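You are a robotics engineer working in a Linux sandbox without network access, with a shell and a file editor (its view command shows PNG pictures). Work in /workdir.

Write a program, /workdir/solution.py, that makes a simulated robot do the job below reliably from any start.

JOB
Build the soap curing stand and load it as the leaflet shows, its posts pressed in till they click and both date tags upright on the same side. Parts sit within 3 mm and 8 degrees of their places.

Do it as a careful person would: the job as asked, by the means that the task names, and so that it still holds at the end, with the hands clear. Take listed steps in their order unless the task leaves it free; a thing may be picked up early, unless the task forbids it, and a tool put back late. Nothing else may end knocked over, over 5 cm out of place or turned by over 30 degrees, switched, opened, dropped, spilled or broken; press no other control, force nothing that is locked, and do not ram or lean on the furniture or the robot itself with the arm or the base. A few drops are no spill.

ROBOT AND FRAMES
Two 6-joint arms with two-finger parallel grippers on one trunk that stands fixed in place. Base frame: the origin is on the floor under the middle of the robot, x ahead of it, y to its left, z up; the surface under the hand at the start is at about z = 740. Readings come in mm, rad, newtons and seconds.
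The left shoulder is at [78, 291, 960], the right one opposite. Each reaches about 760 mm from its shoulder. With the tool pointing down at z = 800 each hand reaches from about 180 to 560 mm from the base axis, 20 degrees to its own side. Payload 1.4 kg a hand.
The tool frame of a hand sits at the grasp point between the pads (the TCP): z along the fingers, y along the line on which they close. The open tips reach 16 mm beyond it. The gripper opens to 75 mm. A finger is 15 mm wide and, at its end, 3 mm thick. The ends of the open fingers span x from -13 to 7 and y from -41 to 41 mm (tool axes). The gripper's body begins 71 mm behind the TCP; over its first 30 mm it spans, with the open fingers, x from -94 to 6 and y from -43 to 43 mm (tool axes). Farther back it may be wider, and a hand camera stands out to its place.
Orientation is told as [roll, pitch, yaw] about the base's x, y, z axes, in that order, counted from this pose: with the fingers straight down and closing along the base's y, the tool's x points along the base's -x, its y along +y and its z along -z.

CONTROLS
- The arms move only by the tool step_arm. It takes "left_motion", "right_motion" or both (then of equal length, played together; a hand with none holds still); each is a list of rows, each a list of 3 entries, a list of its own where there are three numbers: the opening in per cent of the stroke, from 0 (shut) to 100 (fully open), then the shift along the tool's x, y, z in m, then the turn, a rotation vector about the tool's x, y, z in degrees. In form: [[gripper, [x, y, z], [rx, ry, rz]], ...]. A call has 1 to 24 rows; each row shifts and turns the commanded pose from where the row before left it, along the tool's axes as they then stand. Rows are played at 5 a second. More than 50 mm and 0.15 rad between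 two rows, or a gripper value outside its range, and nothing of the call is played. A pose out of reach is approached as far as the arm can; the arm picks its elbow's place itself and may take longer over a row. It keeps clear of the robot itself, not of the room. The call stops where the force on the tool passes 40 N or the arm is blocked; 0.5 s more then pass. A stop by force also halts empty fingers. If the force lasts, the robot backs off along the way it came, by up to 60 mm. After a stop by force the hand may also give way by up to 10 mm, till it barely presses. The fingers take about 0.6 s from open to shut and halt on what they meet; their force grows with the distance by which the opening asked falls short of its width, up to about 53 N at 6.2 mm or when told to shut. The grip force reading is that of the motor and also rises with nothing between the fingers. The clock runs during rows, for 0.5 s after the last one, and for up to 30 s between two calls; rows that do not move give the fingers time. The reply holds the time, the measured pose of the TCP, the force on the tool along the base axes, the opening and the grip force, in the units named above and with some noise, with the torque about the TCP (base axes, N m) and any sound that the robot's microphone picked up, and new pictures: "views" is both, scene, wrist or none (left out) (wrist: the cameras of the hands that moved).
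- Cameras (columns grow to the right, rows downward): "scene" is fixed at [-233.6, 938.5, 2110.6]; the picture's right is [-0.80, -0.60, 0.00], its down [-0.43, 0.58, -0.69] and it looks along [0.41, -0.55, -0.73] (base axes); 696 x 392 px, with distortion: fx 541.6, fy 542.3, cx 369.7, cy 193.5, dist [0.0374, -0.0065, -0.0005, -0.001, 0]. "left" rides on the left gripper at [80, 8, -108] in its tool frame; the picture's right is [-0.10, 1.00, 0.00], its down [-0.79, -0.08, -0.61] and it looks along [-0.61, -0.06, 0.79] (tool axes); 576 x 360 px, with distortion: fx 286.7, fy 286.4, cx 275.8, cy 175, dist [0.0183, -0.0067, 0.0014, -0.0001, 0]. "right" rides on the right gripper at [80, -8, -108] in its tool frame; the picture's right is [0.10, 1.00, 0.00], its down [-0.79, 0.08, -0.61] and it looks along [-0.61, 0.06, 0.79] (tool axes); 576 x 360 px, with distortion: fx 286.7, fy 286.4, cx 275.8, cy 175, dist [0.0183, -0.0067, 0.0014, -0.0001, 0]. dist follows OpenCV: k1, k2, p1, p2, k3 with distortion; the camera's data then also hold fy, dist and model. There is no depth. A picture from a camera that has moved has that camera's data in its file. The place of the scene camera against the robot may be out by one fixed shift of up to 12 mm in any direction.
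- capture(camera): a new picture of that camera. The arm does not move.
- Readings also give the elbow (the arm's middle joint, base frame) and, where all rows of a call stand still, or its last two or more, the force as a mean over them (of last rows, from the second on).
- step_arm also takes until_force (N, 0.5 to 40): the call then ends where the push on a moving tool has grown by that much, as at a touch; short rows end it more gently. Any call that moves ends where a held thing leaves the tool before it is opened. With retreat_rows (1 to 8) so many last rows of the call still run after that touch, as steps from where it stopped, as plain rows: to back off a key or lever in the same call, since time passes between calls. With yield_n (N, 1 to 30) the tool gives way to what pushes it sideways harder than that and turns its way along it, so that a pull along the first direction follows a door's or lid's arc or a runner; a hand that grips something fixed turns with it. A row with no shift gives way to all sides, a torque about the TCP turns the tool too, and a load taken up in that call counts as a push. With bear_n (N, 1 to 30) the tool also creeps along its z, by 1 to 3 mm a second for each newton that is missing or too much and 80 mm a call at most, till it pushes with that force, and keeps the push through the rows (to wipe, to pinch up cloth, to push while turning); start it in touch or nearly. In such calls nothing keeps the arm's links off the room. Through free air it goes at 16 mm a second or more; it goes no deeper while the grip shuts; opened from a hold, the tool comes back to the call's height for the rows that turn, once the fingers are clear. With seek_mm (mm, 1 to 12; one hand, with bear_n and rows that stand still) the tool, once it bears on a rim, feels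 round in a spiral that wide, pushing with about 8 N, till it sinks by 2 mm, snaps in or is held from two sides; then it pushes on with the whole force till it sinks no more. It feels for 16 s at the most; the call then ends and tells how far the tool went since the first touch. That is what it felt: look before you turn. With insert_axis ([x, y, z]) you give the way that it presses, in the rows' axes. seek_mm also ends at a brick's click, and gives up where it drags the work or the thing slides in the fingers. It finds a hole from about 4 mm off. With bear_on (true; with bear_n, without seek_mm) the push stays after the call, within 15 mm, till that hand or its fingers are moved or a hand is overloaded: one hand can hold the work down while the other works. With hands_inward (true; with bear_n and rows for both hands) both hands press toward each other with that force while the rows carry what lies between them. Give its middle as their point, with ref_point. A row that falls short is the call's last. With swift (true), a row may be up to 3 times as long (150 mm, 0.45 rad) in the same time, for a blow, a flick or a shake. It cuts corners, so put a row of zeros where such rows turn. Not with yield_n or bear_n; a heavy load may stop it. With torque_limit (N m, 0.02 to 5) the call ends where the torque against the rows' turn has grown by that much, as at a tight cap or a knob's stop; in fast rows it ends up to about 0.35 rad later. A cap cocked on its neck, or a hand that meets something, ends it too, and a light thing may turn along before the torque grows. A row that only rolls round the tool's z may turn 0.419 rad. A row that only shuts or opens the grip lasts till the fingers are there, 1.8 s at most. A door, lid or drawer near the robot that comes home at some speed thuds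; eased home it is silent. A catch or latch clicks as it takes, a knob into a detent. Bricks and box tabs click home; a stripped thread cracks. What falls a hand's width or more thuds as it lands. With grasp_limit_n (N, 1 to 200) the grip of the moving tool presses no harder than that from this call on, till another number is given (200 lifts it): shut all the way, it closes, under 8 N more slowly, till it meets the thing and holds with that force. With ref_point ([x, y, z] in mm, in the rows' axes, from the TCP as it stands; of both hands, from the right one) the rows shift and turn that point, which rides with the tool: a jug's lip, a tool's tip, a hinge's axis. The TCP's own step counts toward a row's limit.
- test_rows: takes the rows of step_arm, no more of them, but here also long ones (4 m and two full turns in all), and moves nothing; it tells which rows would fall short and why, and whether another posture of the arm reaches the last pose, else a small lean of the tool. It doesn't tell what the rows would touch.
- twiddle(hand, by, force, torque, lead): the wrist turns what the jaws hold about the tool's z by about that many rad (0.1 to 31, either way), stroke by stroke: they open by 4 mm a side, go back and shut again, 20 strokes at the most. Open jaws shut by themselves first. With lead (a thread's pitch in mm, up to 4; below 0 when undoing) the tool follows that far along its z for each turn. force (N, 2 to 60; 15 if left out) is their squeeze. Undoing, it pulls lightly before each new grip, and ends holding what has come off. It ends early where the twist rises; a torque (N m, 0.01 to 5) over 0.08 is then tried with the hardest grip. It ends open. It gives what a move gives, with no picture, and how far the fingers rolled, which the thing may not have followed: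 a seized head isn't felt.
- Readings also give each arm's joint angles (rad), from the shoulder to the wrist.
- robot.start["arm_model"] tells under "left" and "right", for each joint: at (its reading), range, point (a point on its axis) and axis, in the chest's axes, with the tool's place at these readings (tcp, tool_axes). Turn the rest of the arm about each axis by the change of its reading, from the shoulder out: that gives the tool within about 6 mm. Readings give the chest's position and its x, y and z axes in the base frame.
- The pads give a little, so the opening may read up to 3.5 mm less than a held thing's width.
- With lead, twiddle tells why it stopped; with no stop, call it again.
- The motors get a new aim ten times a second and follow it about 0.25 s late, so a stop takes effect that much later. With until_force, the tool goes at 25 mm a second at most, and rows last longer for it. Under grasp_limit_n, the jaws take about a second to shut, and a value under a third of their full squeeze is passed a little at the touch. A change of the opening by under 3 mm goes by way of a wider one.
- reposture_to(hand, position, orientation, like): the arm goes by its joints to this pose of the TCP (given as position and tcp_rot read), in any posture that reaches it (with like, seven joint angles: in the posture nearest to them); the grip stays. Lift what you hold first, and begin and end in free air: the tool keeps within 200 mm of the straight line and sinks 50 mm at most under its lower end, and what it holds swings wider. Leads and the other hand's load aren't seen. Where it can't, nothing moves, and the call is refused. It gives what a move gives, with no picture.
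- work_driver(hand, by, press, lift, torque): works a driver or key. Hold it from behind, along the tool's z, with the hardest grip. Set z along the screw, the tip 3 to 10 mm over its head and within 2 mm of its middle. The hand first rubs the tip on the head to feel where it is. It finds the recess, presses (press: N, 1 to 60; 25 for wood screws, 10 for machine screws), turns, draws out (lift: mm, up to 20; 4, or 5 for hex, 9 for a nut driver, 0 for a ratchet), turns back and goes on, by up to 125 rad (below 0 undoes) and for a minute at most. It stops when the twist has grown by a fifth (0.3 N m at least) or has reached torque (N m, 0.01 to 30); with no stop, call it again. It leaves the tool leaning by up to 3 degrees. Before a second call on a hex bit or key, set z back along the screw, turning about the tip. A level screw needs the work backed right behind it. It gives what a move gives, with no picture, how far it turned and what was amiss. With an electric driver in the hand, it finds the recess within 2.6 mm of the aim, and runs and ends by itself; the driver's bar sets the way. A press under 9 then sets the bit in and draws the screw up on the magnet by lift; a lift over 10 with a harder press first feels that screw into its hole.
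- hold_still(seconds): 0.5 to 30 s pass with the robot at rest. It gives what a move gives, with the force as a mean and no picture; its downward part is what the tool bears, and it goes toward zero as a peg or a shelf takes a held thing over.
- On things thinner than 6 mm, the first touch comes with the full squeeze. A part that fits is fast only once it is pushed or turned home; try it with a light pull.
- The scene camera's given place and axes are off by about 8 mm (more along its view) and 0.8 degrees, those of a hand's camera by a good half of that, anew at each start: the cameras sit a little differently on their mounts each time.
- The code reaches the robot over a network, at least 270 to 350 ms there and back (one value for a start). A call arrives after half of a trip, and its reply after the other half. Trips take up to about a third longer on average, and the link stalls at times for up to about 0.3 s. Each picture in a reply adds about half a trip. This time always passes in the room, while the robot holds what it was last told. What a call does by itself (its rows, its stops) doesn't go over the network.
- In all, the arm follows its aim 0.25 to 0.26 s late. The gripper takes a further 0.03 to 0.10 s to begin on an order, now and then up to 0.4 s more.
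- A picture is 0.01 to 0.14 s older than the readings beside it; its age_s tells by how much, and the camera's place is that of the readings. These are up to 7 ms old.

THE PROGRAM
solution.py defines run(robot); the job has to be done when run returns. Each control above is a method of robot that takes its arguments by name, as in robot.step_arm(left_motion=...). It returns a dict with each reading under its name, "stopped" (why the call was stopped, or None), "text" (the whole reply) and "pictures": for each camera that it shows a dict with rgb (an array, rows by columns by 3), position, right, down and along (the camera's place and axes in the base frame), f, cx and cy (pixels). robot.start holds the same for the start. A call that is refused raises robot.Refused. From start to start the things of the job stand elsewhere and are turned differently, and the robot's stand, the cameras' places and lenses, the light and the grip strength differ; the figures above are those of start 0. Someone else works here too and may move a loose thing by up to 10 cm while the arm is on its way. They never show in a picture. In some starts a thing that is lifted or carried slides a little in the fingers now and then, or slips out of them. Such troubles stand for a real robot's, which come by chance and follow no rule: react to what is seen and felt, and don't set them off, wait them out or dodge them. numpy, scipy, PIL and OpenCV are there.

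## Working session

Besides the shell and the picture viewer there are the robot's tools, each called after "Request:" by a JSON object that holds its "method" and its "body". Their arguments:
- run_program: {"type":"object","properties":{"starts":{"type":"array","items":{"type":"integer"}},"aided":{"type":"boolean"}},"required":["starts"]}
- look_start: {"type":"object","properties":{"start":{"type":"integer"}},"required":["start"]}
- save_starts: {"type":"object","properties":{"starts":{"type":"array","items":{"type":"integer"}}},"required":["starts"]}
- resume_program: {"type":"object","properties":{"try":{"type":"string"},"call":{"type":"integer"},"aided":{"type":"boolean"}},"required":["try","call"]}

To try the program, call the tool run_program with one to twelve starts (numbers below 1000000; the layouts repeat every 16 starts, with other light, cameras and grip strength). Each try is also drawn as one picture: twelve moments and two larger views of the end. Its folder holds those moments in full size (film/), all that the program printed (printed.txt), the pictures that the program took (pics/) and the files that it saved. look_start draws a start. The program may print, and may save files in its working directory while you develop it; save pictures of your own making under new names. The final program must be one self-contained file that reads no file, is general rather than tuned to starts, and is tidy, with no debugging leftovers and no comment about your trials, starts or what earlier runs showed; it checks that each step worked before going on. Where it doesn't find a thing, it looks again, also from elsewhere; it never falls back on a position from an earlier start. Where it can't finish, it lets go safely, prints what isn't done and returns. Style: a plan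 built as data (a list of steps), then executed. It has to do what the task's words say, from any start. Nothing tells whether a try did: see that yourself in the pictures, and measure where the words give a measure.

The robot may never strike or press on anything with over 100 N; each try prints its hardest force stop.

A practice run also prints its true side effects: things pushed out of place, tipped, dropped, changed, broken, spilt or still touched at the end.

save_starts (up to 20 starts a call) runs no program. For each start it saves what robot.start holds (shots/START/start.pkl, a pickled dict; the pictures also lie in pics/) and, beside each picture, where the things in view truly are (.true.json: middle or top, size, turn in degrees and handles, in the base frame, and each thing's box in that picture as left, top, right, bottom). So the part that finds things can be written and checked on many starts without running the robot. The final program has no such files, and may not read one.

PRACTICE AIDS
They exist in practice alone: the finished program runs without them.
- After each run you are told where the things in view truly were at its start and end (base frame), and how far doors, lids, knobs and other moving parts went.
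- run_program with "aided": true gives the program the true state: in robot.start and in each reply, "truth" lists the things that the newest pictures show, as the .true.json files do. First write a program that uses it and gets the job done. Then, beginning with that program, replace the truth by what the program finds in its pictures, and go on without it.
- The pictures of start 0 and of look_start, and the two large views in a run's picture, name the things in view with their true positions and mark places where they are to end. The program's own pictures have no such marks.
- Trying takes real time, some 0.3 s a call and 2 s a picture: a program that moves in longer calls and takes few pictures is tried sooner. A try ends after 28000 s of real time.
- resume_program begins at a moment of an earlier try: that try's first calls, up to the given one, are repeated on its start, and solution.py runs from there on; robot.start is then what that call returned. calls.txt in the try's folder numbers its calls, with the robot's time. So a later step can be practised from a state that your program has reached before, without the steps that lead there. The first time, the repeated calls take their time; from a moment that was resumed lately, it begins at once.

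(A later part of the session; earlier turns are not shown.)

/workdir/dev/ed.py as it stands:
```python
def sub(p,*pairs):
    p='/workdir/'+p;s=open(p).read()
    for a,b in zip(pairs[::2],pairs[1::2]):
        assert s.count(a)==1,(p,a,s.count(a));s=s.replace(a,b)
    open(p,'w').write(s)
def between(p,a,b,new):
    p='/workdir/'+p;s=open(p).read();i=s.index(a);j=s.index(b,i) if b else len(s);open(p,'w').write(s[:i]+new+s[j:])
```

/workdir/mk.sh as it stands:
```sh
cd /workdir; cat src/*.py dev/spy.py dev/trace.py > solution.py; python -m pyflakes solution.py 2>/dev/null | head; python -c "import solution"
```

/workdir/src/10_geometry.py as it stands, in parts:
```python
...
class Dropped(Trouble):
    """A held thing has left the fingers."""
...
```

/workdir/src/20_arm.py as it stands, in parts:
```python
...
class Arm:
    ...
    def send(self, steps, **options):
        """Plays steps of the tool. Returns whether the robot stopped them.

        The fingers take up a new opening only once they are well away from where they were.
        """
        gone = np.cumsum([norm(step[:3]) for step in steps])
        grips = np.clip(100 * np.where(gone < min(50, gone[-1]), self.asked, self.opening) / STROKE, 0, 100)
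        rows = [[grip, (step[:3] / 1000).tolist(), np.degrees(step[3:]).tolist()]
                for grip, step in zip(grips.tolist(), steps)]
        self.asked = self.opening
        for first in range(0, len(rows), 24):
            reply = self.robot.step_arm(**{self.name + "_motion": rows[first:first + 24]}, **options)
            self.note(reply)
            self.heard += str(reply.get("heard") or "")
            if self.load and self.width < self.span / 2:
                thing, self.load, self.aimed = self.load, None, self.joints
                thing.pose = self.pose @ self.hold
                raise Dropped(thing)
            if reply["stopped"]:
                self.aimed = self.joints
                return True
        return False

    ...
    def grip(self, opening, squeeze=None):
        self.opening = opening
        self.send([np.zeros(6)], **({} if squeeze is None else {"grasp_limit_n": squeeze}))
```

```bash
cd /workdir/dev; sed -n 150,262p ../runs/028_start73/log.txt | cut -c1-170 | grep -v "^   #.*picture"
```

```text
   #105 t226/187/26 l n3  [557.3  48.4 826.8] F [-6.   0.6  6.5] w 21.4 39.3  
  sunk to 7 [ 0.8  2.2 12.4  0.   0.1  0.4]
  load [ 0.1 -0.  -0.1  0.1  0.1  0. ] share 0.74 n66 rel [ 1.2  2.  12.4  0.2  0.2  0.4]
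  tray [ 1.6  1.4 -5.1  0.2  0.7  0.4]
  PECK charcoal soap 12.0 
   #107 t229/189/26 l n3  [557.8  47.9 829.1] F [-1.6  0.  -1.5] w 21.4 39.7  
  sunk to 16 [ 1.   1.  14.2  0.   0.2  0.5]
   #108 t230/190/26 l n3  [557.5  48.2 839.5] F [ 0.9 -0.2 -2.6] w 21.4 40.1  
  sunk to 26 [ 0.7  1.3 24.5  0.   0.2  0.5]
  load [ 0.5  0.5 -1.4 -0.5  2.7  0.5] share 0.65 n78 rel [ 1.7  1.7 23.1 -0.5  3.   0.8]
  tray [ 1.7  1.  -2.6  0.2  0.5  0.4]
   #110 t232/192/26 l n4  [553.   46.1 832. ] F [ 3.6 -2.  -1.5] w 21.4 39.3  
   #111 t234/193/26 l n1  [553.2  46.2 831.8] F [-1.2  1.7 -2. ] w 21.4 39.7  
   #112 t235/194/26 l n3  [554.2  45.5 828.3] F [-0.9  0.3  1.1] w 21.4 39.8  
  sunk to 7 [-0.5 -1.  11.2 -0.4 -0.4 -0.2]
   #113 t236/198/26 l n2  [554.6  47.  824. ] F [-4.4  1.5  2.4] w 21.4 39.5  
  sunk to 2 [-0.1  0.7  7.  -0.1 -0.5  0.2]
  load [-1.3 -0.6  1.4  0.5 -2.7 -0.4] share 0.76 n64 rel [-1.2 -0.   8.6  0.5 -3.2 -0.3]
  tray [ 2.2  0.4 -4.1  0.1  0.6  0.4]
  PECK charcoal soap 10.0 
   #115 t239/200/27 l n4  [554.6  46.2 831.8] F [ 1.3  0.  -2.5] w 21.4 40.1  
  sunk to 16 [-1.8 -0.1 17.8  0.5 -3.4 -0.3]
   #116 t241/201/27 l n4  [558.4  45.  834.6] F [-3.1  1.5 -0.9] w 21.4 39.3  
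   #117 t242/202/27 l n3  [560.6  44.8 827.7] F [-0.8 -0.6  1.3] w 21.4 39.3  
  sunk to 7 [ 2.9 -1.6 12.3  0.1 -0.6 -0.2]
   #118 t243/204/27 l n2  [563.   43.7 826.4] F [-0.8 -0.7  2.9] w 21.4 39.3  
  sunk to 2 [ 5.7 -2.9 11.4 -0.4 -1.5 -0.1]
  load [ 0.5  0.1  0.1 -0.1  0.2  0. ] share 0.75 n64 rel [ 6.4 -3.2 11.5 -0.5 -1.3 -0.1]
  tray [ 1.   0.8 -4.7  0.1  0.7  0.3]
  PECK charcoal soap 12.0 
   #120 t246/207/27 l n4  [558.6  46.  830.6] F [ 0.3  0.3 -2.8] w 21.4 40.0  
  sunk to 16 [ 2.1 -0.5 15.7  0.3 -0.1 -0.1]
   #121 t247/208/27 l n1  [556.5  48.5 830.4] F [ 3.7 -1.7 -2.2] w 21.4 39.7  
   #122 t248/209/27 l n3  [556.4  48.2 826. ] F [-2.5 -0.3  3.2] w 21.4 40.1  
  sunk to 7 [-0.1  1.6 11.2 -0.1  0.   0.2]
   #123 t250/210/27 l n2  [556.2  48.1 824.3] F [-6.8  1.4  8.7] w 21.4 40.0  
  sunk to 2 [-0.1  1.7  9.6  0.1 -0.2  0.4]
  load [-0.   0.  -0.2 -0.  -0.1  0. ] share 0.73 n64 rel [ 0.   1.4  9.6  0.  -0.3  0.4]
  tray [ 1.9  1.2 -5.3  0.1  0.7  0.3]
  PECK charcoal soap 10.0 
   #125 t252/213/27 l n4  [555.9  47.8 830.1] F [ 0.9 -1.6 -2.6] w 21.4 39.3  
  sunk to 16 [-1.5  1.  15.6  0.  -0.2  0.3]
   #126 t253/214/27 l n1  [556.   45.2 830.9] F [ 1.  -1.  -2.1] w 21.4 39.5  
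   #127 t254/214/27 l n1  [556.   45.3 831.2] F [-1.6  1.4 -0.2] w 21.4 39.6  
   #128 t256/215/27 l n3  [555.5  45.9 825.8] F [-2.6  2.1  4.2] w 21.4 39.9  
  sunk to 7 [-1.9 -1.  11.3  0.  -0.   0.1]
   #129 t257/217/27 l n2  [556.1  47.  823.9] F [-7.8  1.3  7.9] w 21.4 39.9  
  sunk to 2 [-1.1  0.6  9.7  0.5 -0.5  0.6]
  load [ 0.2  0.  -0.   0.   0.  -0. ] share 0.75 n64 rel [-0.7  0.1 10.   0.5 -0.5  0.4]
  tray [ 2.2  1.  -5.2  0.2  0.7  0.3]
  PECK charcoal soap 9.6 
   #131 t260/220/28 l n5  [555.7  46.8 830.2] F [ 0.3  0.8 -2.7] w 21.4 39.8  
  sunk to 16 [-1.7  0.4 15.7  0.4 -0.2  0.4]
   #132 t261/220/28 l n3  [555.9  46.4 840.2] F [ 0.1 -1.1 -2.4] w 21.4 39.2  
  sunk to 26 [-1.6 -0.1 25.5  0.3 -0.   0.2]
  load [ 0.3  0.6 -1.4 -0.3  2.7  0.3] share 0.64 n78 rel [-1.  -0.  24.5  0.   2.6  0.5]
  tray [ 1.9  0.3 -2.4  0.1  0.5  0.2]
   #134 t264/222/28 l n4  [558.   44.2 836.4] F [0.5 0.6 0.6] w 21.4 39.1  
   #135 t265/223/28 l n1  [557.7  45.4 834.4] F [-0.1  0.2  0.9] w 21.4 40.2  
   #136 t266/224/28 l n4  [558.   45.7 825.4] F [0.4 0.7 1.5] w 21.4 39.2  
  sunk to 7 [ 2.3 -0.3  7.9 -0.2 -0.2 -0.4]
   #137 t268/225/28 l n2  [560.9  45.1 823.9] F [ 0.1 -0.5  1.9] w 21.4 39.5  
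  sunk to 2 [ 5.7 -1.   6.8 -0.6 -1.1 -0.2]
  load [-0.4 -0.5  1.6  0.3 -2.8 -0.3] share 0.78 n64 rel [ 6.  -1.7  8.6 -0.3 -3.9 -0.5]
  tray [ 2.2  0.2 -4.5  0.1  0.6  0.2]
  PECK charcoal soap 10.5 
   #139 t270/228/28 l n3  [558.1  46.7 827.2] F [ 1.7 -1.  -2.9] w 21.4 39.9  
  sunk to 16 [ 1.9  0.5 13.5  0.3 -3.1 -0.5]
   #140 t271/229/28 l n4  [555.5  48.1 829.1] F [-0.8 -0.4 -2. ] w 21.4 39.5  
   #141 t272/230/28 l n1  [556.2  47.7 831.9] F [ 2.8 -1.5 -2.4] w 21.4 39.9  
   #142 t274/231/28 l n3  [555.7  48.2 825.2] F [-2.4  1.4  0.9] w 21.4 39.9  
  sunk to 7 [-1.9  2.3 10.2 -0.  -0.1  0.1]
   #143 t275/232/28 l n2  [555.7  47.9 823.2] F [-8.   2.9  6.9] w 21.4 39.2  
  sunk to 2 [-1.8  2.   8.3 -0.  -0.1  0.2]
  load [-0.2 -0.1  0.   0.1  0.   0. ] share 0.72 n64 rel [-1.7  1.7  8.5  0.1 -0.1  0.2]
  tray [ 2.7  0.8 -4.7  0.1  0.7  0.3]
  PECK charcoal soap 8.5 
   #145 t278/235/28 l n4  [556.1  48.  831.7] F [ 0.3 -0.4 -2.3] w 21.4 39.2  
  sunk to 16 [-2.2  1.3 16.9  0.  -0.1  0.1]
   #146 t279/235/28 l n1  [559.3  43.3 834.9] F [-3.   1.7  0. ] w 21.4 40.2  
   #147 t280/236/28 l n3  [559.5  42.7 827.7] F [-0.9  0.9  1.2] w 21.4 39.6  
  sunk to 7 [ 1.4 -4.2 13.  -0.3 -0.5 -0. ]
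   #148 t281/237/28 l n2  [562.5  41.9 826.2] F [-2.   1.3  3.9] w 21.4 39.2  
  sunk to 2 [ 4.8 -5.1 11.9 -0.7 -1.5  0.2]
  load [ 0.1  0.1 -0.1 -0.3  0.1 -0. ] share 0.73 n64 rel [ 5.5 -5.3 12.2 -0.9 -1.4  0.2]
  tray [ 0.6 -1.2 -4.7  0.2  0.7  0.1]
  PECK charcoal soap 11.7 
   #150 t284/240/28 l n5  [558.5  44.3 831.3] F [ 1.9 -1.7 -3.4] w 21.4 39.1  
  sunk to 16 [ 2.1 -0.2 16.3 -0.3 -0.2  0.4]
   #151 t285/242/28 l n3  [557.9  44.1 842.3] F [ 2.1 -1.7 -2. ] w 21.4 40.1  
  sunk to 26 [ 1.5 -0.4 27.2 -0.3 -0.2  0.3]
!! Trying again: the charcoal soap does not go into its place
MOVE charcoal soap [586.3  48.  811.9] left w21 lean 51>51 askew 0 cost 0.7 STAGE [494.  138.7 771. ]
   #152 t288/243/28 l n10  [466.3 119.  824.7] F [-0.5  0.5  0.9] w 21.4 39.6  
  load [ 1.3  1.1  0.5 -0.1  0.4  0.4] share 0.80 n78 rel [ 1.5 -0.8 29.  -0.5  0.7 -0.1]
   #154 t291/246/29 l n7  [466.4 118.5 800.1] F [ 0.8 -0.1 -0.2] w 21.4 39.8  
  sunk to 3 [ 1.6 -1.6  4.5 -0.5  0.6 -0. ]
   #155 t293/247/29 l n2  [467.1 118.9 795.4] F [ 0.  -0.2  1.7] w 21.4 39.8  
  sunk to -3 [ 2.4 -1.2 -0.  -0.4  0.3  0.1]
   #156 t294/248/29 l n1  [468.  120.3 794.8] F [-1.2 -1.1  1.4] w 29.6 0.0  
   #157 t296/249/29 l n5  [454.5 111.7 825.3] F [ 0.5  0.9 -1.6] w 29.6 0.1  
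```

```bash
cd /workdir/dev; cat > e3.py <<'E'
from ed import *
sub('src/20_arm.py','''                thing.pose = self.pose @ self.hold
                raise Dropped(thing)
''','''                thing.pose = self.pose @ self.hold
                self.grip(0)
                raise Dropped(thing)
''')
E
python e3.py; cd ..; sh mk.sh; python -m pyflakes solution.py 2>&1 | head; python -c "import solution"; cat src/10_geometry.py src/25_shapes.py
```

```text
python3.13: No module named pyflakes
"""Builds the soap curing stand and loads it as the leaflet shows.

Lengths are in mm and poses are 4 x 4 matrices in the robot's base frame. Everything is
found with the two hand cameras. The job itself is the list PLAN at the end of the file.
"""
import functools
import itertools
from collections import namedtuple

import cv2
import numpy as np


class Trouble(Exception):
    """Something did not work as it should."""


class Hopeless(Exception):
    """The job can't be finished."""


class Dropped(Trouble):
    """A held thing has left the fingers."""

    def __init__(self, thing):
        super().__init__(f"the {thing.name} slipped out of the fingers")
        self.thing = thing


# ------------------------------------------------------------------------------ geometry

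X, Y, Z = np.eye(3)
inverse = np.linalg.inv


def norm(vectors):
    return np.linalg.norm(vectors, axis=-1)


def unit(vectors):
    return vectors / (norm(vectors)[..., None] + 1e-12)


def shift(position):
    pose = np.eye(4)
    pose[:3, 3] = position
    return pose


def twist(step):
    """The pose of a step given as three shifts and a rotation vector in rad."""
    pose = shift(step[:3])
    pose[:3, :3] = cv2.Rodrigues(np.array(step[3:], float))[0]
    return pose


def turn(axis, degrees):
    return twist(np.r_[0, 0, 0, axis * np.radians(degrees)])


def difference(start, end):
    """The step that leads from one pose to another, in the axes of the first."""
    step = inverse(start) @ end
    return np.r_[step[:3, 3], cv2.Rodrigues(step[:3, :3].copy())[0].ravel()]


def apart(first, second):
    """Distance and angle in degrees between two poses."""
    step = difference(first, second)
    return norm(step[:3]), np.degrees(norm(step[3:]))


def carry(pose, points):
    """Points given in a frame, in the frame that its pose is given in."""
    return points @ pose[:3, :3].T + pose[:3, 3]


def heading(vector):
    return np.degrees(np.arctan2(vector[1], vector[0]))


def level(position, yaw):
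    return shift(position) @ turn(Z, yaw)


def hand_pose(position, yaw=0, lean=0, roll=0):
    """Fingers down, turned by yaw; a positive lean points them away from the camera."""
    return level(position, yaw) @ turn(X, roll) @ turn(Y, 180 - lean)


def straight(start, end, pace, least=0):
    """Poses on the straight way to end, at most pace mm apart."""
    step = difference(start, end)
    count = int(max(norm(step[:3]) / pace, norm(step[3:]) * 300 / pace, least)) + 1
    return [start @ twist(step * (k + 1) / count) for k in range(count)]


# -------------------------------------------------------------------------------- shapes
# An edge sample is a row of a point, the normals of its two faces and a kind.

OUTLINE, RIM, CREASE = 0, 1, 2
Shape = namedtuple("Shape", "edges boxes rounding")
TABLE_Z, MAT_Z = 740.0, 746.0
POCKETS_Y = (121.1, 78.6, 36.05, -36.05, -78.6, -121.1)
HOLES = {"back left": (34, 162.1), "back right": (34, -162.1),
         "front left": (-34, 162.1), "front right": (-34, -162.1)}
SLOT_X, POCKET_DEPTH, SLOT_DEPTH = -36.1, 12.0, 12.0
TRAY_TOP = {"base": 30.0, "deck": 20.0}
PLATE_TOP = {"base": 18.0, "deck": 8.0}
SOAP_HALF, TAG_HALF = np.array([35.0, 11.0, 25.0]), np.array([1.5, 20.0, 20.0])
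POST_BODY, POST_PEG = 82.0, 12.0
HANDLE, HANDLE_HALF = np.array([4.0, 0.0, 39.0]), np.array([24.0, 5.0, 19.0])
CORNERS = np.array(list(itertools.product((-1, 1), repeat=3)))


def edge(start, end, face, other, kind, spacing, least=1):
    start, end = np.array(start, float), np.array(end, float)
    length = norm(end - start)
    count = max(least, int(length / spacing))
    margin = min(1.0 / length, 0.5)
    along = margin + (np.arange(count) + 0.5) / count * (1 - 2 * margin)
    return np.c_[start + (end - start) * along[:, None], np.tile(np.r_[face, other, kind], (count, 1))]


def box_edges(centre, half, spacing):
    found = []
    for k, a, b in itertools.product(range(3), (-1, 1), (-1, 1)):
        along, face, other = np.eye(3)[k], a * np.eye(3)[k - 1], b * np.eye(3)[k - 2]
        middle = centre + (face + other) * half
        found.append(edge(middle - along * half, middle + along * half, face, other, OUTLINE, spacing,
                          least=12 if along @ half > 9 else 3))
    return np.vstack(found)


def recess_edges(centre, half, spacing):
    return np.vstack([edge(centre + (out - along) * half, centre + (out + along) * half, Z, -out, RIM, spacing)
                      for out, along in ((X, Y), (-X, Y), (Y, X), (-Y, X))])


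def spokes(count):
    angle = np.arange(count) * 2 * np.pi / count
    return np.c_[np.cos(angle), np.sin(angle), np.zeros(count)]


def tray_shape(name):
    plate, top = PLATE_TOP[name], TRAY_TOP[name]
    boxes = [(plate / 2 * Z, np.array([50, 178, plate / 2])), (top / 2 * Z, np.array([46, 141, top / 2]))]
    edges = [box_edges(centre, half, 8) for centre, half in boxes]
    edges += [recess_edges(np.array([0, y, top]), np.array([36.3, 12.3, 0]), 5.5) for y in POCKETS_Y]
    edges.append(recess_edges(np.array([SLOT_X, 0, top]), np.array([2.1, 21, 0]), 4))
    for x, y in HOLES.values():
        out = spokes(20)
        edges.append(np.c_[[x, y, plate] + out * (6.0 if name == "deck" else 5.4),
                           np.tile(Z, (20, 1)), -out, np.full(20, RIM)])
    if name == "deck":
        boxes.append((HANDLE, HANDLE_HALF))
    return Shape(np.vstack(edges), boxes, 0.0)


def block_shape(half, rounding, spacing):
    return Shape(box_edges(np.zeros(3), half - rounding, spacing), [(np.zeros(3), half)], rounding)


def post_shape():
    """A post about its middle: chamfered peg below, pointed peg above."""
    end = POST_BODY / 2
    parts = [[(0, -end - POST_PEG), (3.6, -end - POST_PEG), (5, -end - POST_PEG + 2), (5, -end)],
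             [(0, -end), (9, -end), (9, end), (0, end)],
             [(5, end), (5, end + 7), (2.8, end + POST_PEG), (0, end + POST_PEG)]]
    edges = []
    for part, out in itertools.product(parts, spokes(16)):
        sides = [carry(turn(Z, half), out) for half in (-11.25, 11.25)]
        before = None
        for (r0, z0), (r1, z1) in zip(part, part[1:]):
            face, *facets = (unit(radial * (z1 - z0) - Z * (r1 - r0)) for radial in [out] + sides)
            if z1 > z0:
                edges.append(edge(out * r0 + Z * z0, out * r1 + Z * z1, *facets, OUTLINE, 4 if r0 > 8 else 1.6))
            if before is not None:
                edges.append(np.r_[out * r0 + Z * z0, before, face, OUTLINE][None])
            before = face
    boxes = [(np.zeros(3), np.array([7.0, 8.5, end])), (np.zeros(3), np.array([2.0, 2.5, end + POST_PEG]))]
    return Shape(np.vstack(edges), boxes, 0.0)


SHAPES = {"base": tray_shape("base"), "deck": tray_shape("deck"), "post": post_shape(),
          "soap": block_shape(SOAP_HALF, 1.2, 4.5), "tag": block_shape(TAG_HALF, 0.3, 2.5)}


def finger_points(opening):
    """Points on the outlines of both fingers, in the tool frame."""
    points = []
    for z, thickness in ((16, 2.5), (6, 3.5), (-4, 5), (-15, 6.7), (-27, 12), (-40, 18), (-53, 24), (-71, 24)):
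        far = -7 - (16 - z)
        for x in np.linspace(7.5, far, 2 + int((16 - z) / 17)):
            points += [(x, side * (opening / 2 + out), z) for side in (-1, 1) for out in (0, thickness)]
    return np.array(points)


class Thing:
    """A part of the job: its kind (a key of SHAPES), colour and last known pose.

    vouched tells that it was doubted, but several pictures have just shown it in its place.
    """

    def __init__(self, kind, colour, pose, gripped=False):
        self.kind, self.colour, self.pose, self.gripped = kind, colour, pose, gripped
        self.shape = SHAPES[kind]
        self.seat, self.failures, self.drags, self.vouched, self.has_lain = None, [], 0, False, False

    @property
    def position(self):
        return self.pose[:3, 3]

    @property
    def name(self):
        return f"{self.colour} {self.kind}" if self.kind in ("soap", "tag") else self.kind

    def covers(self, points, margin):
        """Which points lie above or below the thing, or within a margin of it."""
        corners = np.vstack([centre + half * CORNERS for centre, half in self.shape.boxes])
        middle, size, yaw = cv2.minAreaRect(carry(self.pose, corners)[:, :2].astype(np.float32))
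        local = (points[..., :2] - middle) @ turn(Z, yaw)[:2, :2]
        return np.all(abs(local) < np.array(size) / 2 + margin, -1)
```

Request:
{"method": "run_program", "body": {"starts": [80,81,82,83,84,85,86,87,88,89,90,92], "aided": true}}

```text
start 80: the program ran to its end; ended at 1051 s after 436 calls; force stops 0; side effects: none; picture: runs/029_start80/film.png
truly, at the start (base frame, mm): curing stand base middle [536.0, -72.0, 761.0], turned -90.0 degrees; upper deck middle [396.0, -72.0, 775.0], turned -90.0 degrees; fresh charcoal soap middle [398.0, -339.0, 771.0], turned 89.0 degrees; fresh clay soap middle [553.0, 154.0, 771.0], turned 106.0 degrees; fresh charcoal soap middle [725.0, -335.0, 765.0], turned 139.0 degrees; fresh clay soap middle [368.0, 386.0, 768.0], turned -18.0 degrees; fresh charcoal soap middle [692.0, 231.0, 765.0], turned 63.0 degrees; fresh clay soap middle [387.0, -520.0, 765.0], turned -85.0 degrees; fresh rose soap middle [430.0, 229.0, 771.0], turned 135.0 degrees; fresh honey soap middle [517.0, -306.0, 771.0], turned 156.0 degrees; fresh rose soap middle [544.0, 402.0, 765.0], turned 72.0 degrees; fresh honey soap middle [521.0, -475.0, 771.0], turned 178.0 degrees; fresh rose soap middle [504.0, 246.0, 771.0], turned 168.0 degrees; fresh honey soap middle [418.0, -279.0, 771.0], turned -98.0 degrees; blue date tag middle [348.0, -422.0, 766.0], turned -90.0 degrees; orange date tag middle [348.0, -332.0, 766.0], turned -90.0 degrees
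truly, at the end (base frame, mm): curing stand base middle [535.0, -72.0, 761.0], turned -90.0 degrees; upper deck middle [396.0, -72.0, 775.0], turned -90.0 degrees; fresh charcoal soap middle [535.0, -150.0, 789.0], turned 90.0 degrees; fresh clay soap middle [536.0, -107.0, 789.0], turned 90.0 degrees; fresh charcoal soap middle [536.0, -35.0, 789.0], turned 91.0 degrees; fresh clay soap middle [536.0, 8.0, 789.0], turned -90.0 degrees; fresh charcoal soap middle [537.0, 50.0, 789.0], turned 90.0 degrees; fresh clay soap middle [534.0, -192.0, 789.0], turned -90.0 degrees; fresh rose soap middle [430.0, 229.0, 771.0], turned 135.0 degrees; fresh honey soap middle [517.0, -306.0, 771.0], turned 156.0 degrees; fresh rose soap middle [544.0, 402.0, 765.0], turned 72.0 degrees; fresh honey soap middle [521.0, -475.0, 771.0], turned 178.0 degrees; fresh rose soap middle [504.0, 246.0, 771.0], turned 168.0 degrees; fresh honey soap middle [418.0, -279.0, 771.0], turned -98.0 degrees; blue date tag middle [499.0, -71.0, 784.0], turned 90.0 degrees; orange date tag middle [348.0, -323.0, 766.0], turned -90.0 degrees
Trying again: the arm was stopped on its way
Trying again: the post is not seen in its place
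Trying again: the post can't be taken
Trying again: the post can't be taken
Trying again: the post can't be taken
Trying again: the post can't be taken
Stopped: too many tries have failed
Not done: press the four posts in till they click; set the deck on the posts, its slot above that of the base; stand the
END calls 436 cpu 200 troubles 12 seated 10

start 81: the program ran to its end; ended at 931 s after 437 calls; force stops 0; side effects: none; picture: runs/029_start81/film.png
truly, at the start (base frame, mm): curing stand base middle [586.0, -22.0, 761.0], turned -90.0 degrees; upper deck middle [446.0, -22.0, 775.0], turned -90.0 degrees; fresh charcoal soap middle [562.0, -520.0, 765.0], turned 25.0 degrees; fresh clay soap middle [568.0, 389.0, 771.0], turned -37.0 degrees; fresh charcoal soap middle [737.0, -332.0, 765.0], turned 165.0 degrees; fresh clay soap middle [537.0, 275.0, 771.0], turned -14.0 degrees; fresh charcoal soap middle [351.0, 231.0, 765.0], turned 1.0 degrees; fresh clay soap middle [621.0, -434.0, 771.0], turned 0.0 degrees; fresh rose soap middle [614.0, 304.0, 771.0], turned -98.0 degrees; fresh honey soap middle [544.0, -393.0, 771.0], turned 152.0 degrees; fresh rose soap middle [465.0, 470.0, 765.0], turned -64.0 degrees; fresh honey soap middle [433.0, -431.0, 771.0], turned -76.0 degrees; fresh rose soap middle [455.0, 217.0, 771.0], turned -23.0 degrees; fresh honey soap middle [613.0, -253.0, 771.0], turned -161.0 degrees; blue date tag middle [398.0, -372.0, 766.0], turned -90.0 degrees; orange date tag middle [398.0, -282.0, 766.0], turned -90.0 degrees
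truly, at the end (base frame, mm): curing stand base middle [587.0, -22.0, 761.0], turned -90.0 degrees; upper deck middle [587.0, -21.0, 875.0], turned -90.0 degrees; fresh charcoal soap middle [586.0, 13.0, 789.0], turned 89.0 degrees; fresh clay soap middle [586.0, 55.0, 789.0], turned -90.0 degrees; fresh charcoal soap middle [587.0, -101.0, 789.0], turned 90.0 degrees; fresh clay soap middle [587.0, -58.0, 789.0], turned -91.0 degrees; fresh charcoal soap middle [585.0, 98.0, 789.0], turned -90.0 degrees; fresh clay soap middle [587.0, -143.0, 789.0], turned 91.0 degrees; fresh rose soap middle [588.0, 15.0, 879.0], turned -90.0 degrees; fresh honey soap middle [587.0, -143.0, 879.0], turned 90.0 degrees; fresh rose soap middle [587.0, 99.0, 879.0], turned -89.0 degrees; fresh honey soap middle [587.0, -56.0, 879.0], turned -90.0 degrees; fresh rose soap middle [588.0, -100.0, 879.0], turned -89.0 degrees; fresh honey soap middle [586.0, 58.0, 879.0], turned 90.0 degrees; blue date tag middle [549.0, -21.0, 784.0], turned 90.0 degrees; orange date tag middle [549.0, -21.0, 874.0], turned -90.0 degrees
END calls 437 cpu 85 troubles 0 seated 19

start 82: the program ran to its end; ended at 1112 s after 511 calls; force stops 0; side effects: none; picture: runs/029_start82/film.png
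truly, at the start (base frame, mm): curing stand base middle [536.0, -222.0, 761.0], turned -90.0 degrees; upper deck middle [396.0, -222.0, 775.0], turned -90.0 degrees; fresh charcoal soap middle [481.0, -523.0, 771.0], turned 3.0 degrees; fresh clay soap middle [641.0, 50.0, 751.0], turned 160.0 degrees; fresh charcoal soap middle [683.0, -514.0, 765.0], turned -9.0 degrees; fresh clay soap middle [320.0, -74.0, 771.0], turned -176.0 degrees; fresh charcoal soap middle [497.0, 140.0, 771.0], turned -147.0 degrees; fresh clay soap middle [628.0, -638.0, 751.0], turned -116.0 degrees; fresh rose soap middle [623.0, 177.0, 751.0], turned -70.0 degrees; fresh honey soap middle [324.0, -671.0, 769.0], turned 16.0 degrees; fresh rose soap middle [435.0, 14.0, 771.0], turned 149.0 degrees; fresh honey soap middle [477.0, -691.0, 765.0], turned -67.0 degrees; fresh rose soap middle [556.0, 278.0, 765.0], turned 120.0 degrees; fresh honey soap middle [483.0, -449.0, 771.0], turned 61.0 degrees; blue date tag middle [348.0, -572.0, 766.0], turned -90.0 degrees; orange date tag middle [348.0, -482.0, 766.0], turned -90.0 degrees
truly, at the end (base frame, mm): curing stand base middle [536.0, -222.0, 761.0], turned -90.0 degrees; upper deck middle [536.0, -223.0, 875.0], turned -90.0 degrees; fresh charcoal soap middle [535.0, -187.0, 789.0], turned 90.0 degrees; fresh clay soap middle [537.0, -143.0, 789.0], turned -90.0 degrees; fresh charcoal soap middle [535.0, -301.0, 789.0], turned -91.0 degrees; fresh clay soap middle [536.0, -343.0, 789.0], turned 90.0 degrees; fresh charcoal soap middle [536.0, -102.0, 789.0], turned -90.0 degrees; fresh clay soap middle [536.0, -259.0, 789.0], turned 90.0 degrees; fresh rose soap middle [536.0, -187.0, 879.0], turned 90.0 degrees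; fresh honey soap middle [537.0, -259.0, 879.0], turned 90.0 degrees; fresh rose soap middle [535.0, -301.0, 879.0], turned 90.0 degrees; fresh honey soap middle [535.0, -344.0, 879.0], turned -90.0 degrees; fresh rose soap middle [537.0, -102.0, 879.0], turned 91.0 degrees; fresh honey soap middle [537.0, -144.0, 879.0], turned 90.0 degrees; blue date tag middle [500.0, -223.0, 784.0], turned -90.0 degrees; orange date tag middle [498.0, -222.0, 874.0], turned 90.0 degrees
Trying again: no free way
END calls 511 cpu 103 troubles 1 seated 19

start 83: the program ran to its end; ended at 992 s after 450 calls; force stops 0; side effects: none; picture: runs/029_start83/film.png
truly, at the start (base frame, mm): curing stand base middle [552.0, -77.0, 761.0], turned 89.0 degrees; upper deck middle [420.0, -119.0, 775.0], turned -92.0 degrees; fresh charcoal soap middle [377.0, -385.0, 771.0], turned -3.0 degrees; fresh clay soap middle [552.0, 233.0, 771.0], turned 72.0 degrees; fresh charcoal soap middle [567.0, -501.0, 771.0], turned 104.0 degrees; fresh clay soap middle [436.0, 225.0, 771.0], turned -90.0 degrees; fresh charcoal soap middle [411.0, 379.0, 769.0], turned 40.0 degrees; fresh clay soap middle [296.0, -281.0, 765.0], turned -178.0 degrees; fresh rose soap middle [432.0, 161.0, 771.0], turned 22.0 degrees; fresh honey soap middle [397.0, -475.0, 771.0], turned 80.0 degrees; fresh rose soap middle [463.0, 292.0, 771.0], turned -33.0 degrees; fresh honey soap middle [463.0, -403.0, 771.0], turned 28.0 degrees; fresh rose soap middle [575.0, 433.0, 765.0], turned -141.0 degrees; fresh honey soap middle [616.0, -321.0, 769.0], turned -69.0 degrees; blue date tag middle [348.0, -422.0, 766.0], turned -90.0 degrees; orange date tag middle [348.0, -332.0, 766.0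], turned -90.0 degrees
truly, at the end (base frame, mm): curing stand base middle [553.0, -77.0, 761.0], turned 89.0 degrees; upper deck middle [553.0, -78.0, 875.0], turned 89.0 degrees; fresh charcoal soap middle [550.0, -198.0, 789.0], turned -91.0 degrees; fresh clay soap middle [554.0, -41.0, 789.0], turned 89.0 degrees; fresh charcoal soap middle [552.0, -114.0, 789.0], turned 89.0 degrees; fresh clay soap middle [556.0, 44.0, 789.0], turned -91.0 degrees; fresh charcoal soap middle [555.0, 2.0, 789.0], turned 90.0 degrees; fresh clay soap middle [551.0, -155.0, 789.0], turned -91.0 degrees; fresh rose soap middle [553.0, -115.0, 879.0], turned 89.0 degrees; fresh honey soap middle [554.0, -41.0, 879.0], turned 89.0 degrees; fresh rose soap middle [552.0, -199.0, 879.0], turned -91.0 degrees; fresh honey soap middle [551.0, -155.0, 879.0], turned 89.0 degrees; fresh rose soap middle [555.0, 0.0, 879.0], turned -92.0 degrees; fresh honey soap middle [557.0, 44.0, 879.0], turned -91.0 degrees; orange date tag middle [589.0, -78.0, 874.0], turned 89.0 degrees; corner post middle [522.0, 85.0, 806.0], turned 168.0 degrees
END calls 450 cpu 94 troubles 0 seated 19

start 84: the program ran to its end; ended at 1891 s after 890 calls; force stops 0; side effects: none; picture: runs/029_start84/film.png
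truly, at the start (base frame, mm): curing stand base middle [586.0, -122.0, 761.0], turned -90.0 degrees; upper deck middle [446.0, -122.0, 775.0], turned -90.0 degrees; fresh charcoal soap middle [408.0, -569.0, 765.0], turned -90.0 degrees; fresh clay soap middle [534.0, 156.0, 771.0], turned -60.0 degrees; fresh charcoal soap middle [486.0, -357.0, 771.0], turned -90.0 degrees; fresh clay soap middle [465.0, 393.0, 765.0], turned 15.0 degrees; fresh charcoal soap middle [718.0, 162.0, 765.0], turned 14.0 degrees; fresh clay soap middle [469.0, -411.0, 771.0], turned -123.0 degrees; fresh rose soap middle [588.0, 332.0, 769.0], turned 3.0 degrees; fresh honey soap middle [555.0, -510.0, 771.0], turned 176.0 degrees; fresh rose soap middle [616.0, 135.0, 771.0], turned 29.0 degrees; fresh honey soap middle [635.0, -477.0, 771.0], turned -42.0 degrees; fresh rose soap middle [540.0, 348.0, 765.0], turned -31.0 degrees; fresh honey soap middle [634.0, -404.0, 771.0], turned -98.0 degrees; blue date tag middle [398.0, -472.0, 766.0], turned -90.0 degrees; orange date tag middle [398.0, -382.0, 766.0], turned -90.0 degrees
truly, at the end (base frame, mm): curing stand base middle [586.0, -122.0, 761.0], turned -90.0 degrees; upper deck middle [587.0, -122.0, 875.0], turned -90.0 degrees; fresh charcoal soap middle [585.0, -87.0, 789.0], turned -91.0 degrees; fresh clay soap middle [587.0, -158.0, 789.0], turned -90.0 degrees; fresh charcoal soap middle [587.0, -201.0, 789.0], turned -90.0 degrees; fresh clay soap middle [587.0, -44.0, 789.0], turned -90.0 degrees; fresh charcoal soap middle [586.0, -1.0, 789.0], turned 90.0 degrees; fresh clay soap middle [587.0, -243.0, 789.0], turned -90.0 degrees; fresh rose soap middle [588.0, -201.0, 879.0], turned -90.0 degrees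; fresh honey soap middle [589.0, -157.0, 879.0], turned -90.0 degrees; fresh rose soap middle [588.0, -1.0, 879.0], turned 89.0 degrees; fresh honey soap middle [588.0, -43.0, 879.0], turned -90.0 degrees; fresh rose soap middle [589.0, -85.0, 879.0], turned -90.0 degrees; fresh honey soap middle [588.0, -243.0, 879.0], turned -91.0 degrees; blue date tag middle [551.0, -123.0, 784.0], turned 90.0 degrees; orange date tag middle [514.0, -144.0, 748.0], turned 88.0 degrees
Trying again: the charcoal soap has moved too far in the fingers
Trying again: the orange tag does not sit in its place
Trying again: the orange tag can't be taken
Trying again: the orange tag can't be taken
Trying again: the orange tag can't be taken
Trying again: the orange tag can't be taken
Stopped: too many tries have failed
Not done: stand the upper soaps in the deck; put the orange tag into the deck
END calls 890 cpu 294 troubles 19 seated 17

start 85: the program ran to its end; ended at 973 s after 458 calls; force stops 0; side effects: none; picture: runs/029_start85/film.png
truly, at the start (base frame, mm): curing stand base middle [536.0, -122.0, 761.0], turned -90.0 degrees; upper deck middle [396.0, -122.0, 775.0], turned -90.0 degrees; fresh charcoal soap middle [418.0, -448.0, 771.0], turned 70.0 degrees; fresh clay soap middle [535.0, 167.0, 771.0], turned 97.0 degrees; fresh charcoal soap middle [436.0, -357.0, 771.0], turned -90.0 degrees; fresh clay soap middle [474.0, 300.0, 771.0], turned 85.0 degrees; fresh charcoal soap middle [415.0, 174.0, 771.0], turned -73.0 degrees; fresh clay soap middle [463.0, -532.0, 771.0], turned -65.0 degrees; fresh rose soap middle [493.0, 233.0, 771.0], turned 72.0 degrees; fresh honey soap middle [300.0, -526.0, 765.0], turned 174.0 degrees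; fresh rose soap middle [434.0, 394.0, 765.0], turned 86.0 degrees; fresh honey soap middle [563.0, -441.0, 771.0], turned 97.0 degrees; fresh rose soap middle [630.0, 328.0, 751.0], turned 5.0 degrees; fresh honey soap middle [553.0, -524.0, 771.0], turned 62.0 degrees; blue date tag middle [348.0, -472.0, 766.0], turned -90.0 degrees; orange date tag middle [348.0, -382.0, 766.0], turned -90.0 degrees
truly, at the end (base frame, mm): curing stand base middle [536.0, -122.0, 761.0], turned -90.0 degrees; upper deck middle [536.0, -122.0, 875.0], turned -90.0 degrees; fresh charcoal soap middle [535.0, -86.0, 789.0], turned 90.0 degrees; fresh clay soap middle [537.0, -244.0, 789.0], turned 90.0 degrees; fresh charcoal soap middle [536.0, -201.0, 789.0], turned -90.0 degrees; fresh clay soap middle [537.0, -43.0, 789.0], turned 90.0 degrees; fresh charcoal soap middle [537.0, -2.0, 789.0], turned -90.0 degrees; fresh clay soap middle [537.0, -158.0, 789.0], turned -90.0 degrees; fresh rose soap middle [537.0, -1.0, 879.0], turned 90.0 degrees; fresh honey soap middle [535.0, -242.0, 879.0], turned -90.0 degrees; fresh rose soap middle [536.0, -86.0, 879.0], turned 90.0 degrees; fresh honey soap middle [537.0, -159.0, 879.0], turned 90.0 degrees; fresh rose soap middle [537.0, -201.0, 879.0], turned 90.0 degrees; fresh honey soap middle [537.0, -43.0, 879.0], turned 90.0 degrees; blue date tag middle [500.0, -122.0, 784.0], turned 91.0 degrees; orange date tag middle [499.0, -121.0, 874.0], turned 91.0 degrees
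Trying again: the charcoal soap is not seen in its place
END calls 458 cpu 88 troubles 1 seated 19

start 86: the program ran to its end; ended at 1065 s after 478 calls; force stops 0; side effects: none; picture: runs/029_start86/film.png
truly, at the start (base frame, mm): curing stand base middle [486.0, -172.0, 761.0], turned -90.0 degrees; upper deck middle [346.0, -172.0, 775.0], turned -90.0 degrees; fresh charcoal soap middle [594.0, -469.0, 765.0], turned 80.0 degrees; fresh clay soap middle [445.0, 171.0, 771.0], turned 121.0 degrees; fresh charcoal soap middle [332.0, -446.0, 771.0], turned 175.0 degrees; fresh clay soap middle [247.0, 66.0, 765.0], turned 180.0 degrees; fresh charcoal soap middle [420.0, 245.0, 771.0], turned -76.0 degrees; fresh clay soap middle [378.0, -379.0, 771.0], turned -80.0 degrees; fresh rose soap middle [585.0, 99.0, 751.0], turned 107.0 degrees; fresh honey soap middle [566.0, -546.0, 769.0], turned 127.0 degrees; fresh rose soap middle [641.0, 149.0, 765.0], turned 165.0 degrees; fresh honey soap middle [500.0, -628.0, 769.0], turned -148.0 degrees; fresh rose soap middle [358.0, 52.0, 771.0], turned 81.0 degrees; fresh honey soap middle [403.0, -457.0, 771.0], turned -97.0 degrees; blue date tag middle [298.0, -522.0, 766.0], turned -90.0 degrees; orange date tag middle [298.0, -432.0, 766.0], turned -90.0 degrees
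truly, at the end (base frame, mm): curing stand base middle [486.0, -172.0, 761.0], turned -90.0 degrees; upper deck middle [487.0, -173.0, 875.0], turned -90.0 degrees; fresh charcoal soap middle [487.0, -251.0, 789.0], turned 90.0 degrees; fresh clay soap middle [486.0, -208.0, 789.0], turned 90.0 degrees; fresh charcoal soap middle [485.0, -137.0, 789.0], turned -90.0 degrees; fresh clay soap middle [487.0, -94.0, 789.0], turned 90.0 degrees; fresh charcoal soap middle [486.0, -52.0, 789.0], turned -90.0 degrees; fresh clay soap middle [486.0, -294.0, 789.0], turned -91.0 degrees; fresh rose soap middle [486.0, -136.0, 879.0], turned 90.0 degrees; fresh honey soap middle [486.0, -95.0, 879.0], turned 90.0 degrees; fresh rose soap middle [486.0, -53.0, 879.0], turned 90.0 degrees; fresh honey soap middle [487.0, -210.0, 879.0], turned -90.0 degrees; fresh rose soap middle [487.0, -251.0, 879.0], turned 90.0 degrees; fresh honey soap middle [486.0, -294.0, 879.0], turned -90.0 degrees; blue date tag middle [450.0, -173.0, 784.0], turned 90.0 degrees; orange date tag middle [450.0, -172.0, 874.0], turned 90.0 degrees
Trying again: the post slipped out of the fingers
END calls 478 cpu 168 troubles 1 seated 19

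start 87: the program ran to its end; ended at 878 s after 416 calls; force stops 0; side effects: none; picture: runs/029_start87/film.png
truly, at the start (base frame, mm): curing stand base middle [486.0, -122.0, 761.0], turned -90.0 degrees; upper deck middle [346.0, -122.0, 775.0], turned -90.0 degrees; fresh charcoal soap middle [519.0, -590.0, 765.0], turned 53.0 degrees; fresh clay soap middle [419.0, 292.0, 771.0], turned 170.0 degrees; fresh charcoal soap middle [386.0, -357.0, 771.0], turned -90.0 degrees; fresh clay soap middle [345.0, 399.0, 765.0], turned -153.0 degrees; fresh charcoal soap middle [500.0, 220.0, 771.0], turned -72.0 degrees; fresh clay soap middle [488.0, -340.0, 771.0], turned -67.0 degrees; fresh rose soap middle [497.0, 289.0, 771.0], turned 70.0 degrees; fresh honey soap middle [565.0, -409.0, 769.0], turned 67.0 degrees; fresh rose soap middle [624.0, 253.0, 765.0], turned -62.0 degrees; fresh honey soap middle [473.0, -469.0, 771.0], turned -59.0 degrees; fresh rose soap middle [565.0, 146.0, 765.0], turned 3.0 degrees; fresh honey soap middle [318.0, -544.0, 771.0], turned 94.0 degrees; blue date tag middle [298.0, -472.0, 766.0], turned -90.0 degrees; orange date tag middle [298.0, -382.0, 766.0], turned -90.0 degrees
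truly, at the end (base frame, mm): curing stand base middle [486.0, -122.0, 761.0], turned -90.0 degrees; upper deck middle [486.0, -122.0, 875.0], turned -90.0 degrees; fresh charcoal soap middle [485.0, -201.0, 789.0], turned 90.0 degrees; fresh clay soap middle [485.0, -159.0, 789.0], turned 90.0 degrees; fresh charcoal soap middle [486.0, -87.0, 789.0], turned -90.0 degrees; fresh clay soap middle [486.0, -44.0, 789.0], turned 90.0 degrees; fresh charcoal soap middle [487.0, -2.0, 789.0], turned -90.0 degrees; fresh clay soap middle [487.0, -244.0, 789.0], turned -90.0 degrees; fresh rose soap middle [486.0, -2.0, 879.0], turned 90.0 degrees; fresh honey soap middle [487.0, -158.0, 879.0], turned 90.0 degrees; fresh rose soap middle [487.0, -87.0, 879.0], turned -90.0 degrees; fresh honey soap middle [486.0, -44.0, 879.0], turned -90.0 degrees; fresh rose soap middle [486.0, -201.0, 879.0], turned 90.0 degrees; fresh honey soap middle [486.0, -244.0, 879.0], turned 90.0 degrees; blue date tag middle [450.0, -123.0, 784.0], turned 90.0 degrees; orange date tag middle [449.0, -123.0, 874.0], turned -90.0 degrees
END calls 416 cpu 104 troubles 0 seated 19

start 88: the program ran to its end; ended at 1067 s after 529 calls; force stops 0; side effects: none; picture: runs/029_start88/film.png
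truly, at the start (base frame, mm): curing stand base middle [586.0, -122.0, 761.0], turned -90.0 degrees; upper deck middle [446.0, -122.0, 775.0], turned -90.0 degrees; fresh charcoal soap middle [603.0, -382.0, 771.0], turned 102.0 degrees; fresh clay soap middle [613.0, 188.0, 771.0], turned -47.0 degrees; fresh charcoal soap middle [484.0, -586.0, 751.0], turned -76.0 degrees; fresh clay soap middle [496.0, 415.0, 765.0], turned 110.0 degrees; fresh charcoal soap middle [611.0, 114.0, 771.0], turned 81.0 degrees; fresh clay soap middle [486.0, -481.0, 771.0], turned -90.0 degrees; fresh rose soap middle [703.0, 198.0, 765.0], turned -179.0 degrees; fresh honey soap middle [496.0, -429.0, 771.0], turned -66.0 degrees; fresh rose soap middle [485.0, 242.0, 771.0], turned 106.0 degrees; fresh honey soap middle [623.0, -532.0, 771.0], turned 9.0 degrees; fresh rose soap middle [581.0, 264.0, 771.0], turned -118.0 degrees; fresh honey soap middle [376.0, -563.0, 770.0], turned 126.0 degrees; blue date tag middle [398.0, -472.0, 766.0], turned -90.0 degrees; orange date tag middle [398.0, -382.0, 766.0], turned -90.0 degrees
truly, at the end (base frame, mm): curing stand base middle [588.0, -122.0, 761.0], turned -90.0 degrees; upper deck middle [589.0, -121.0, 875.0], turned -90.0 degrees; fresh charcoal soap middle [588.0, -201.0, 789.0], turned 90.0 degrees; fresh clay soap middle [588.0, -157.0, 789.0], turned -90.0 degrees; fresh charcoal soap middle [588.0, -87.0, 789.0], turned 90.0 degrees; fresh clay soap middle [587.0, -43.0, 789.0], turned 91.0 degrees; fresh charcoal soap middle [587.0, -2.0, 789.0], turned 90.0 degrees; fresh clay soap middle [589.0, -243.0, 789.0], turned -90.0 degrees; fresh rose soap middle [590.0, 0.0, 879.0], turned -91.0 degrees; fresh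 honey soap middle [591.0, -243.0, 879.0], turned -90.0 degrees; fresh rose soap middle [590.0, -199.0, 879.0], turned 90.0 degrees; fresh honey soap middle [588.0, -43.0, 879.0], turned 90.0 degrees; fresh rose soap middle [590.0, -85.0, 879.0], turned -90.0 degrees; fresh honey soap middle [589.0, -158.0, 879.0], turned -90.0 degrees; blue date tag middle [552.0, -122.0, 784.0], turned 90.0 degrees; orange date tag middle [552.0, -122.0, 874.0], turned 90.0 degrees
Trying again: the rose soap is not seen in its place
Trying again: the rose soap has moved too far in the fingers
END calls 529 cpu 92 troubles 2 seated 19

start 89: the program ran to its end; ended at 1197 s after 564 calls; force stops 0; side effects: none; picture: runs/029_start89/film.png
truly, at the start (base frame, mm): curing stand base middle [586.0, -72.0, 761.0], turned -90.0 degrees; upper deck middle [436.0, -94.0, 775.0], turned 95.0 degrees; fresh charcoal soap middle [503.0, -311.0, 771.0], turned -87.0 degrees; fresh clay soap middle [530.0, 352.0, 771.0], turned 7.0 degrees; fresh charcoal soap middle [400.0, -538.0, 751.0], turned -80.0 degrees; fresh clay soap middle [592.0, 152.0, 771.0], turned 86.0 degrees; fresh charcoal soap middle [668.0, 338.0, 769.0], turned -58.0 degrees; fresh clay soap middle [687.0, -484.0, 751.0], turned 9.0 degrees; fresh rose soap middle [434.0, 450.0, 765.0], turned -72.0 degrees; fresh honey soap middle [527.0, -370.0, 771.0], turned -120.0 degrees; fresh rose soap middle [603.0, 241.0, 771.0], turned -17.0 degrees; fresh honey soap middle [497.0, -511.0, 770.0], turned 28.0 degrees; fresh rose soap middle [482.0, 200.0, 771.0], turned 132.0 degrees; fresh honey soap middle [662.0, -370.0, 769.0], turned 107.0 degrees; blue date tag middle [398.0,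 -422.0, 766.0], turned -90.0 degrees; orange date tag middle [398.0, -332.0, 766.0], turned -90.0 degrees
truly, at the end (base frame, mm): curing stand base middle [588.0, -72.0, 761.0], turned -90.0 degrees; upper deck middle [588.0, -71.0, 875.0], turned -90.0 degrees; fresh charcoal soap middle [589.0, -151.0, 789.0], turned -89.0 degrees; fresh clay soap middle [588.0, 7.0, 789.0], turned 90.0 degrees; fresh charcoal soap middle [589.0, -36.0, 789.0], turned -89.0 degrees; fresh clay soap middle [591.0, -192.0, 789.0], turned 90.0 degrees; fresh charcoal soap middle [589.0, 49.0, 789.0], turned -89.0 degrees; fresh clay soap middle [589.0, -107.0, 789.0], turned -90.0 degrees; fresh rose soap middle [588.0, 49.0, 879.0], turned -90.0 degrees; fresh honey soap middle [589.0, -192.0, 879.0], turned -89.0 degrees; fresh rose soap middle [588.0, -35.0, 879.0], turned -91.0 degrees; fresh honey soap middle [587.0, -108.0, 879.0], turned 90.0 degrees; fresh rose soap middle [587.0, -149.0, 879.0], turned 90.0 degrees; fresh honey soap middle [588.0, 7.0, 879.0], turned 90.0 degrees; blue date tag middle [553.0, -73.0, 784.0], turned 90.0 degrees; orange date tag middle [550.0, -71.0, 874.0], turned -90.0 degrees
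Trying again: the post slipped out of the fingers
Trying again: the post gives no click
END calls 564 cpu 136 troubles 2 seated 19

start 90: the program ran to its end; ended at 1000 s after 467 calls; force stops 0; side effects: none; picture: runs/029_start90/film.png
truly, at the start (base frame, mm): curing stand base middle [586.0, -22.0, 761.0], turned -90.0 degrees; upper deck middle [446.0, -22.0, 775.0], turned -90.0 degrees; fresh charcoal soap middle [513.0, -320.0, 771.0], turned 2.0 degrees; fresh clay soap middle [548.0, 345.0, 771.0], turned -1.0 degrees; fresh charcoal soap middle [552.0, -418.0, 771.0], turned -85.0 degrees; fresh clay soap middle [475.0, 343.0, 771.0], turned 139.0 degrees; fresh charcoal soap middle [613.0, 373.0, 771.0], turned 94.0 degrees; fresh clay soap middle [443.0, -287.0, 771.0], turned 174.0 degrees; fresh rose soap middle [472.0, 437.0, 768.0], turned 14.0 degrees; fresh honey soap middle [734.0, -311.0, 765.0], turned 68.0 degrees; fresh rose soap middle [625.0, 214.0, 771.0], turned -46.0 degrees; fresh honey soap middle [456.0, -517.0, 765.0], turned 43.0 degrees; fresh rose soap middle [486.0, 213.0, 771.0], turned -90.0 degrees; fresh honey soap middle [661.0, -427.0, 765.0], turned -7.0 degrees; blue date tag middle [398.0, -372.0, 766.0], turned -90.0 degrees; orange date tag middle [398.0, -282.0, 766.0], turned -90.0 degrees
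truly, at the end (base frame, mm): curing stand base middle [586.0, -22.0, 761.0], turned -90.0 degrees; upper deck middle [587.0, -21.0, 875.0], turned -90.0 degrees; fresh charcoal soap middle [586.0, -101.0, 789.0], turned 90.0 degrees; fresh clay soap middle [587.0, -59.0, 789.0], turned -90.0 degrees; fresh charcoal soap middle [587.0, 13.0, 789.0], turned -90.0 degrees; fresh clay soap middle [587.0, 56.0, 789.0], turned 90.0 degrees; fresh charcoal soap middle [586.0, 99.0, 789.0], turned 90.0 degrees; fresh clay soap middle [585.0, -143.0, 789.0], turned -89.0 degrees; fresh rose soap middle [587.0, 15.0, 879.0], turned -89.0 degrees; fresh honey soap middle [588.0, 57.0, 879.0], turned 90.0 degrees; fresh rose soap middle [588.0, -99.0, 879.0], turned -89.0 degrees; fresh honey soap middle [588.0, -58.0, 879.0], turned 90.0 degrees; fresh rose soap middle [587.0, 99.0, 879.0], turned -90.0 degrees; fresh honey soap middle [589.0, -142.0, 885.0], turned 89.0 degrees; blue date tag middle [549.0, -21.0, 784.0], turned 90.0 degrees; orange date tag middle [549.0, -22.0, 874.0], turned 90.0 degrees
END calls 467 cpu 90 troubles 0 seated 19

start 92: the program ran to its end; ended at 1453 s after 730 calls; force stops 0; side effects: none; picture: runs/029_start92/film.png
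truly, at the start (base frame, mm): curing stand base middle [586.0, -172.0, 761.0], turned -90.0 degrees; upper deck middle [446.0, -172.0, 775.0], turned -90.0 degrees; fresh charcoal soap middle [477.0, -449.0, 771.0], turned 88.0 degrees; fresh clay soap middle [612.0, 54.0, 771.0], turned -82.0 degrees; fresh charcoal soap middle [595.0, -507.0, 771.0], turned -126.0 degrees; fresh clay soap middle [422.0, 333.0, 765.0], turned -26.0 degrees; fresh charcoal soap middle [498.0, 308.0, 765.0], turned 154.0 degrees; fresh clay soap middle [665.0, -439.0, 765.0], turned 174.0 degrees; fresh rose soap middle [457.0, 123.0, 771.0], turned -40.0 degrees; fresh honey soap middle [383.0, -622.0, 765.0], turned -105.0 degrees; fresh rose soap middle [544.0, 85.0, 771.0], turned -12.0 degrees; fresh honey soap middle [624.0, -639.0, 751.0], turned 100.0 degrees; fresh rose soap middle [568.0, 332.0, 765.0], turned -151.0 degrees; fresh honey soap middle [591.0, -407.0, 771.0], turned -90.0 degrees; blue date tag middle [398.0, -522.0, 766.0], turned -90.0 degrees; orange date tag middle [398.0, -432.0, 766.0], turned -90.0 degrees
truly, at the end (base frame, mm): curing stand base middle [589.0, -170.0, 761.0], turned -90.0 degrees; upper deck middle [589.0, -170.0, 875.0], turned -90.0 degrees; fresh charcoal soap middle [588.0, -249.0, 789.0], turned 90.0 degrees; fresh clay soap middle [589.0, -291.0, 789.0], turned -89.0 degrees; fresh charcoal soap middle [590.0, -135.0, 789.0], turned -90.0 degrees; fresh clay soap middle [588.0, -91.0, 789.0], turned -90.0 degrees; fresh charcoal soap middle [590.0, -50.0, 789.0], turned 90.0 degrees; fresh clay soap middle [589.0, -207.0, 789.0], turned 90.0 degrees; fresh rose soap middle [588.0, -248.0, 879.0], turned -90.0 degrees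; fresh honey soap middle [589.0, -92.0, 879.0], turned -90.0 degrees; fresh rose soap middle [590.0, -134.0, 879.0], turned 90.0 degrees; fresh honey soap middle [590.0, -206.0, 879.0], turned -90.0 degrees; fresh rose soap middle [590.0, -49.0, 879.0], turned -90.0 degrees; fresh honey soap middle [589.0, -292.0, 879.0], turned -90.0 degrees; blue date tag middle [553.0, -171.0, 784.0], turned 91.0 degrees; orange date tag middle [551.0, -170.0, 874.0], turned 90.0 degrees
Trying again: the clay soap has moved too far in the fingers
Trying again: the clay soap does not go into its place
END calls 730 cpu 106 troubles 2 seated 19
```

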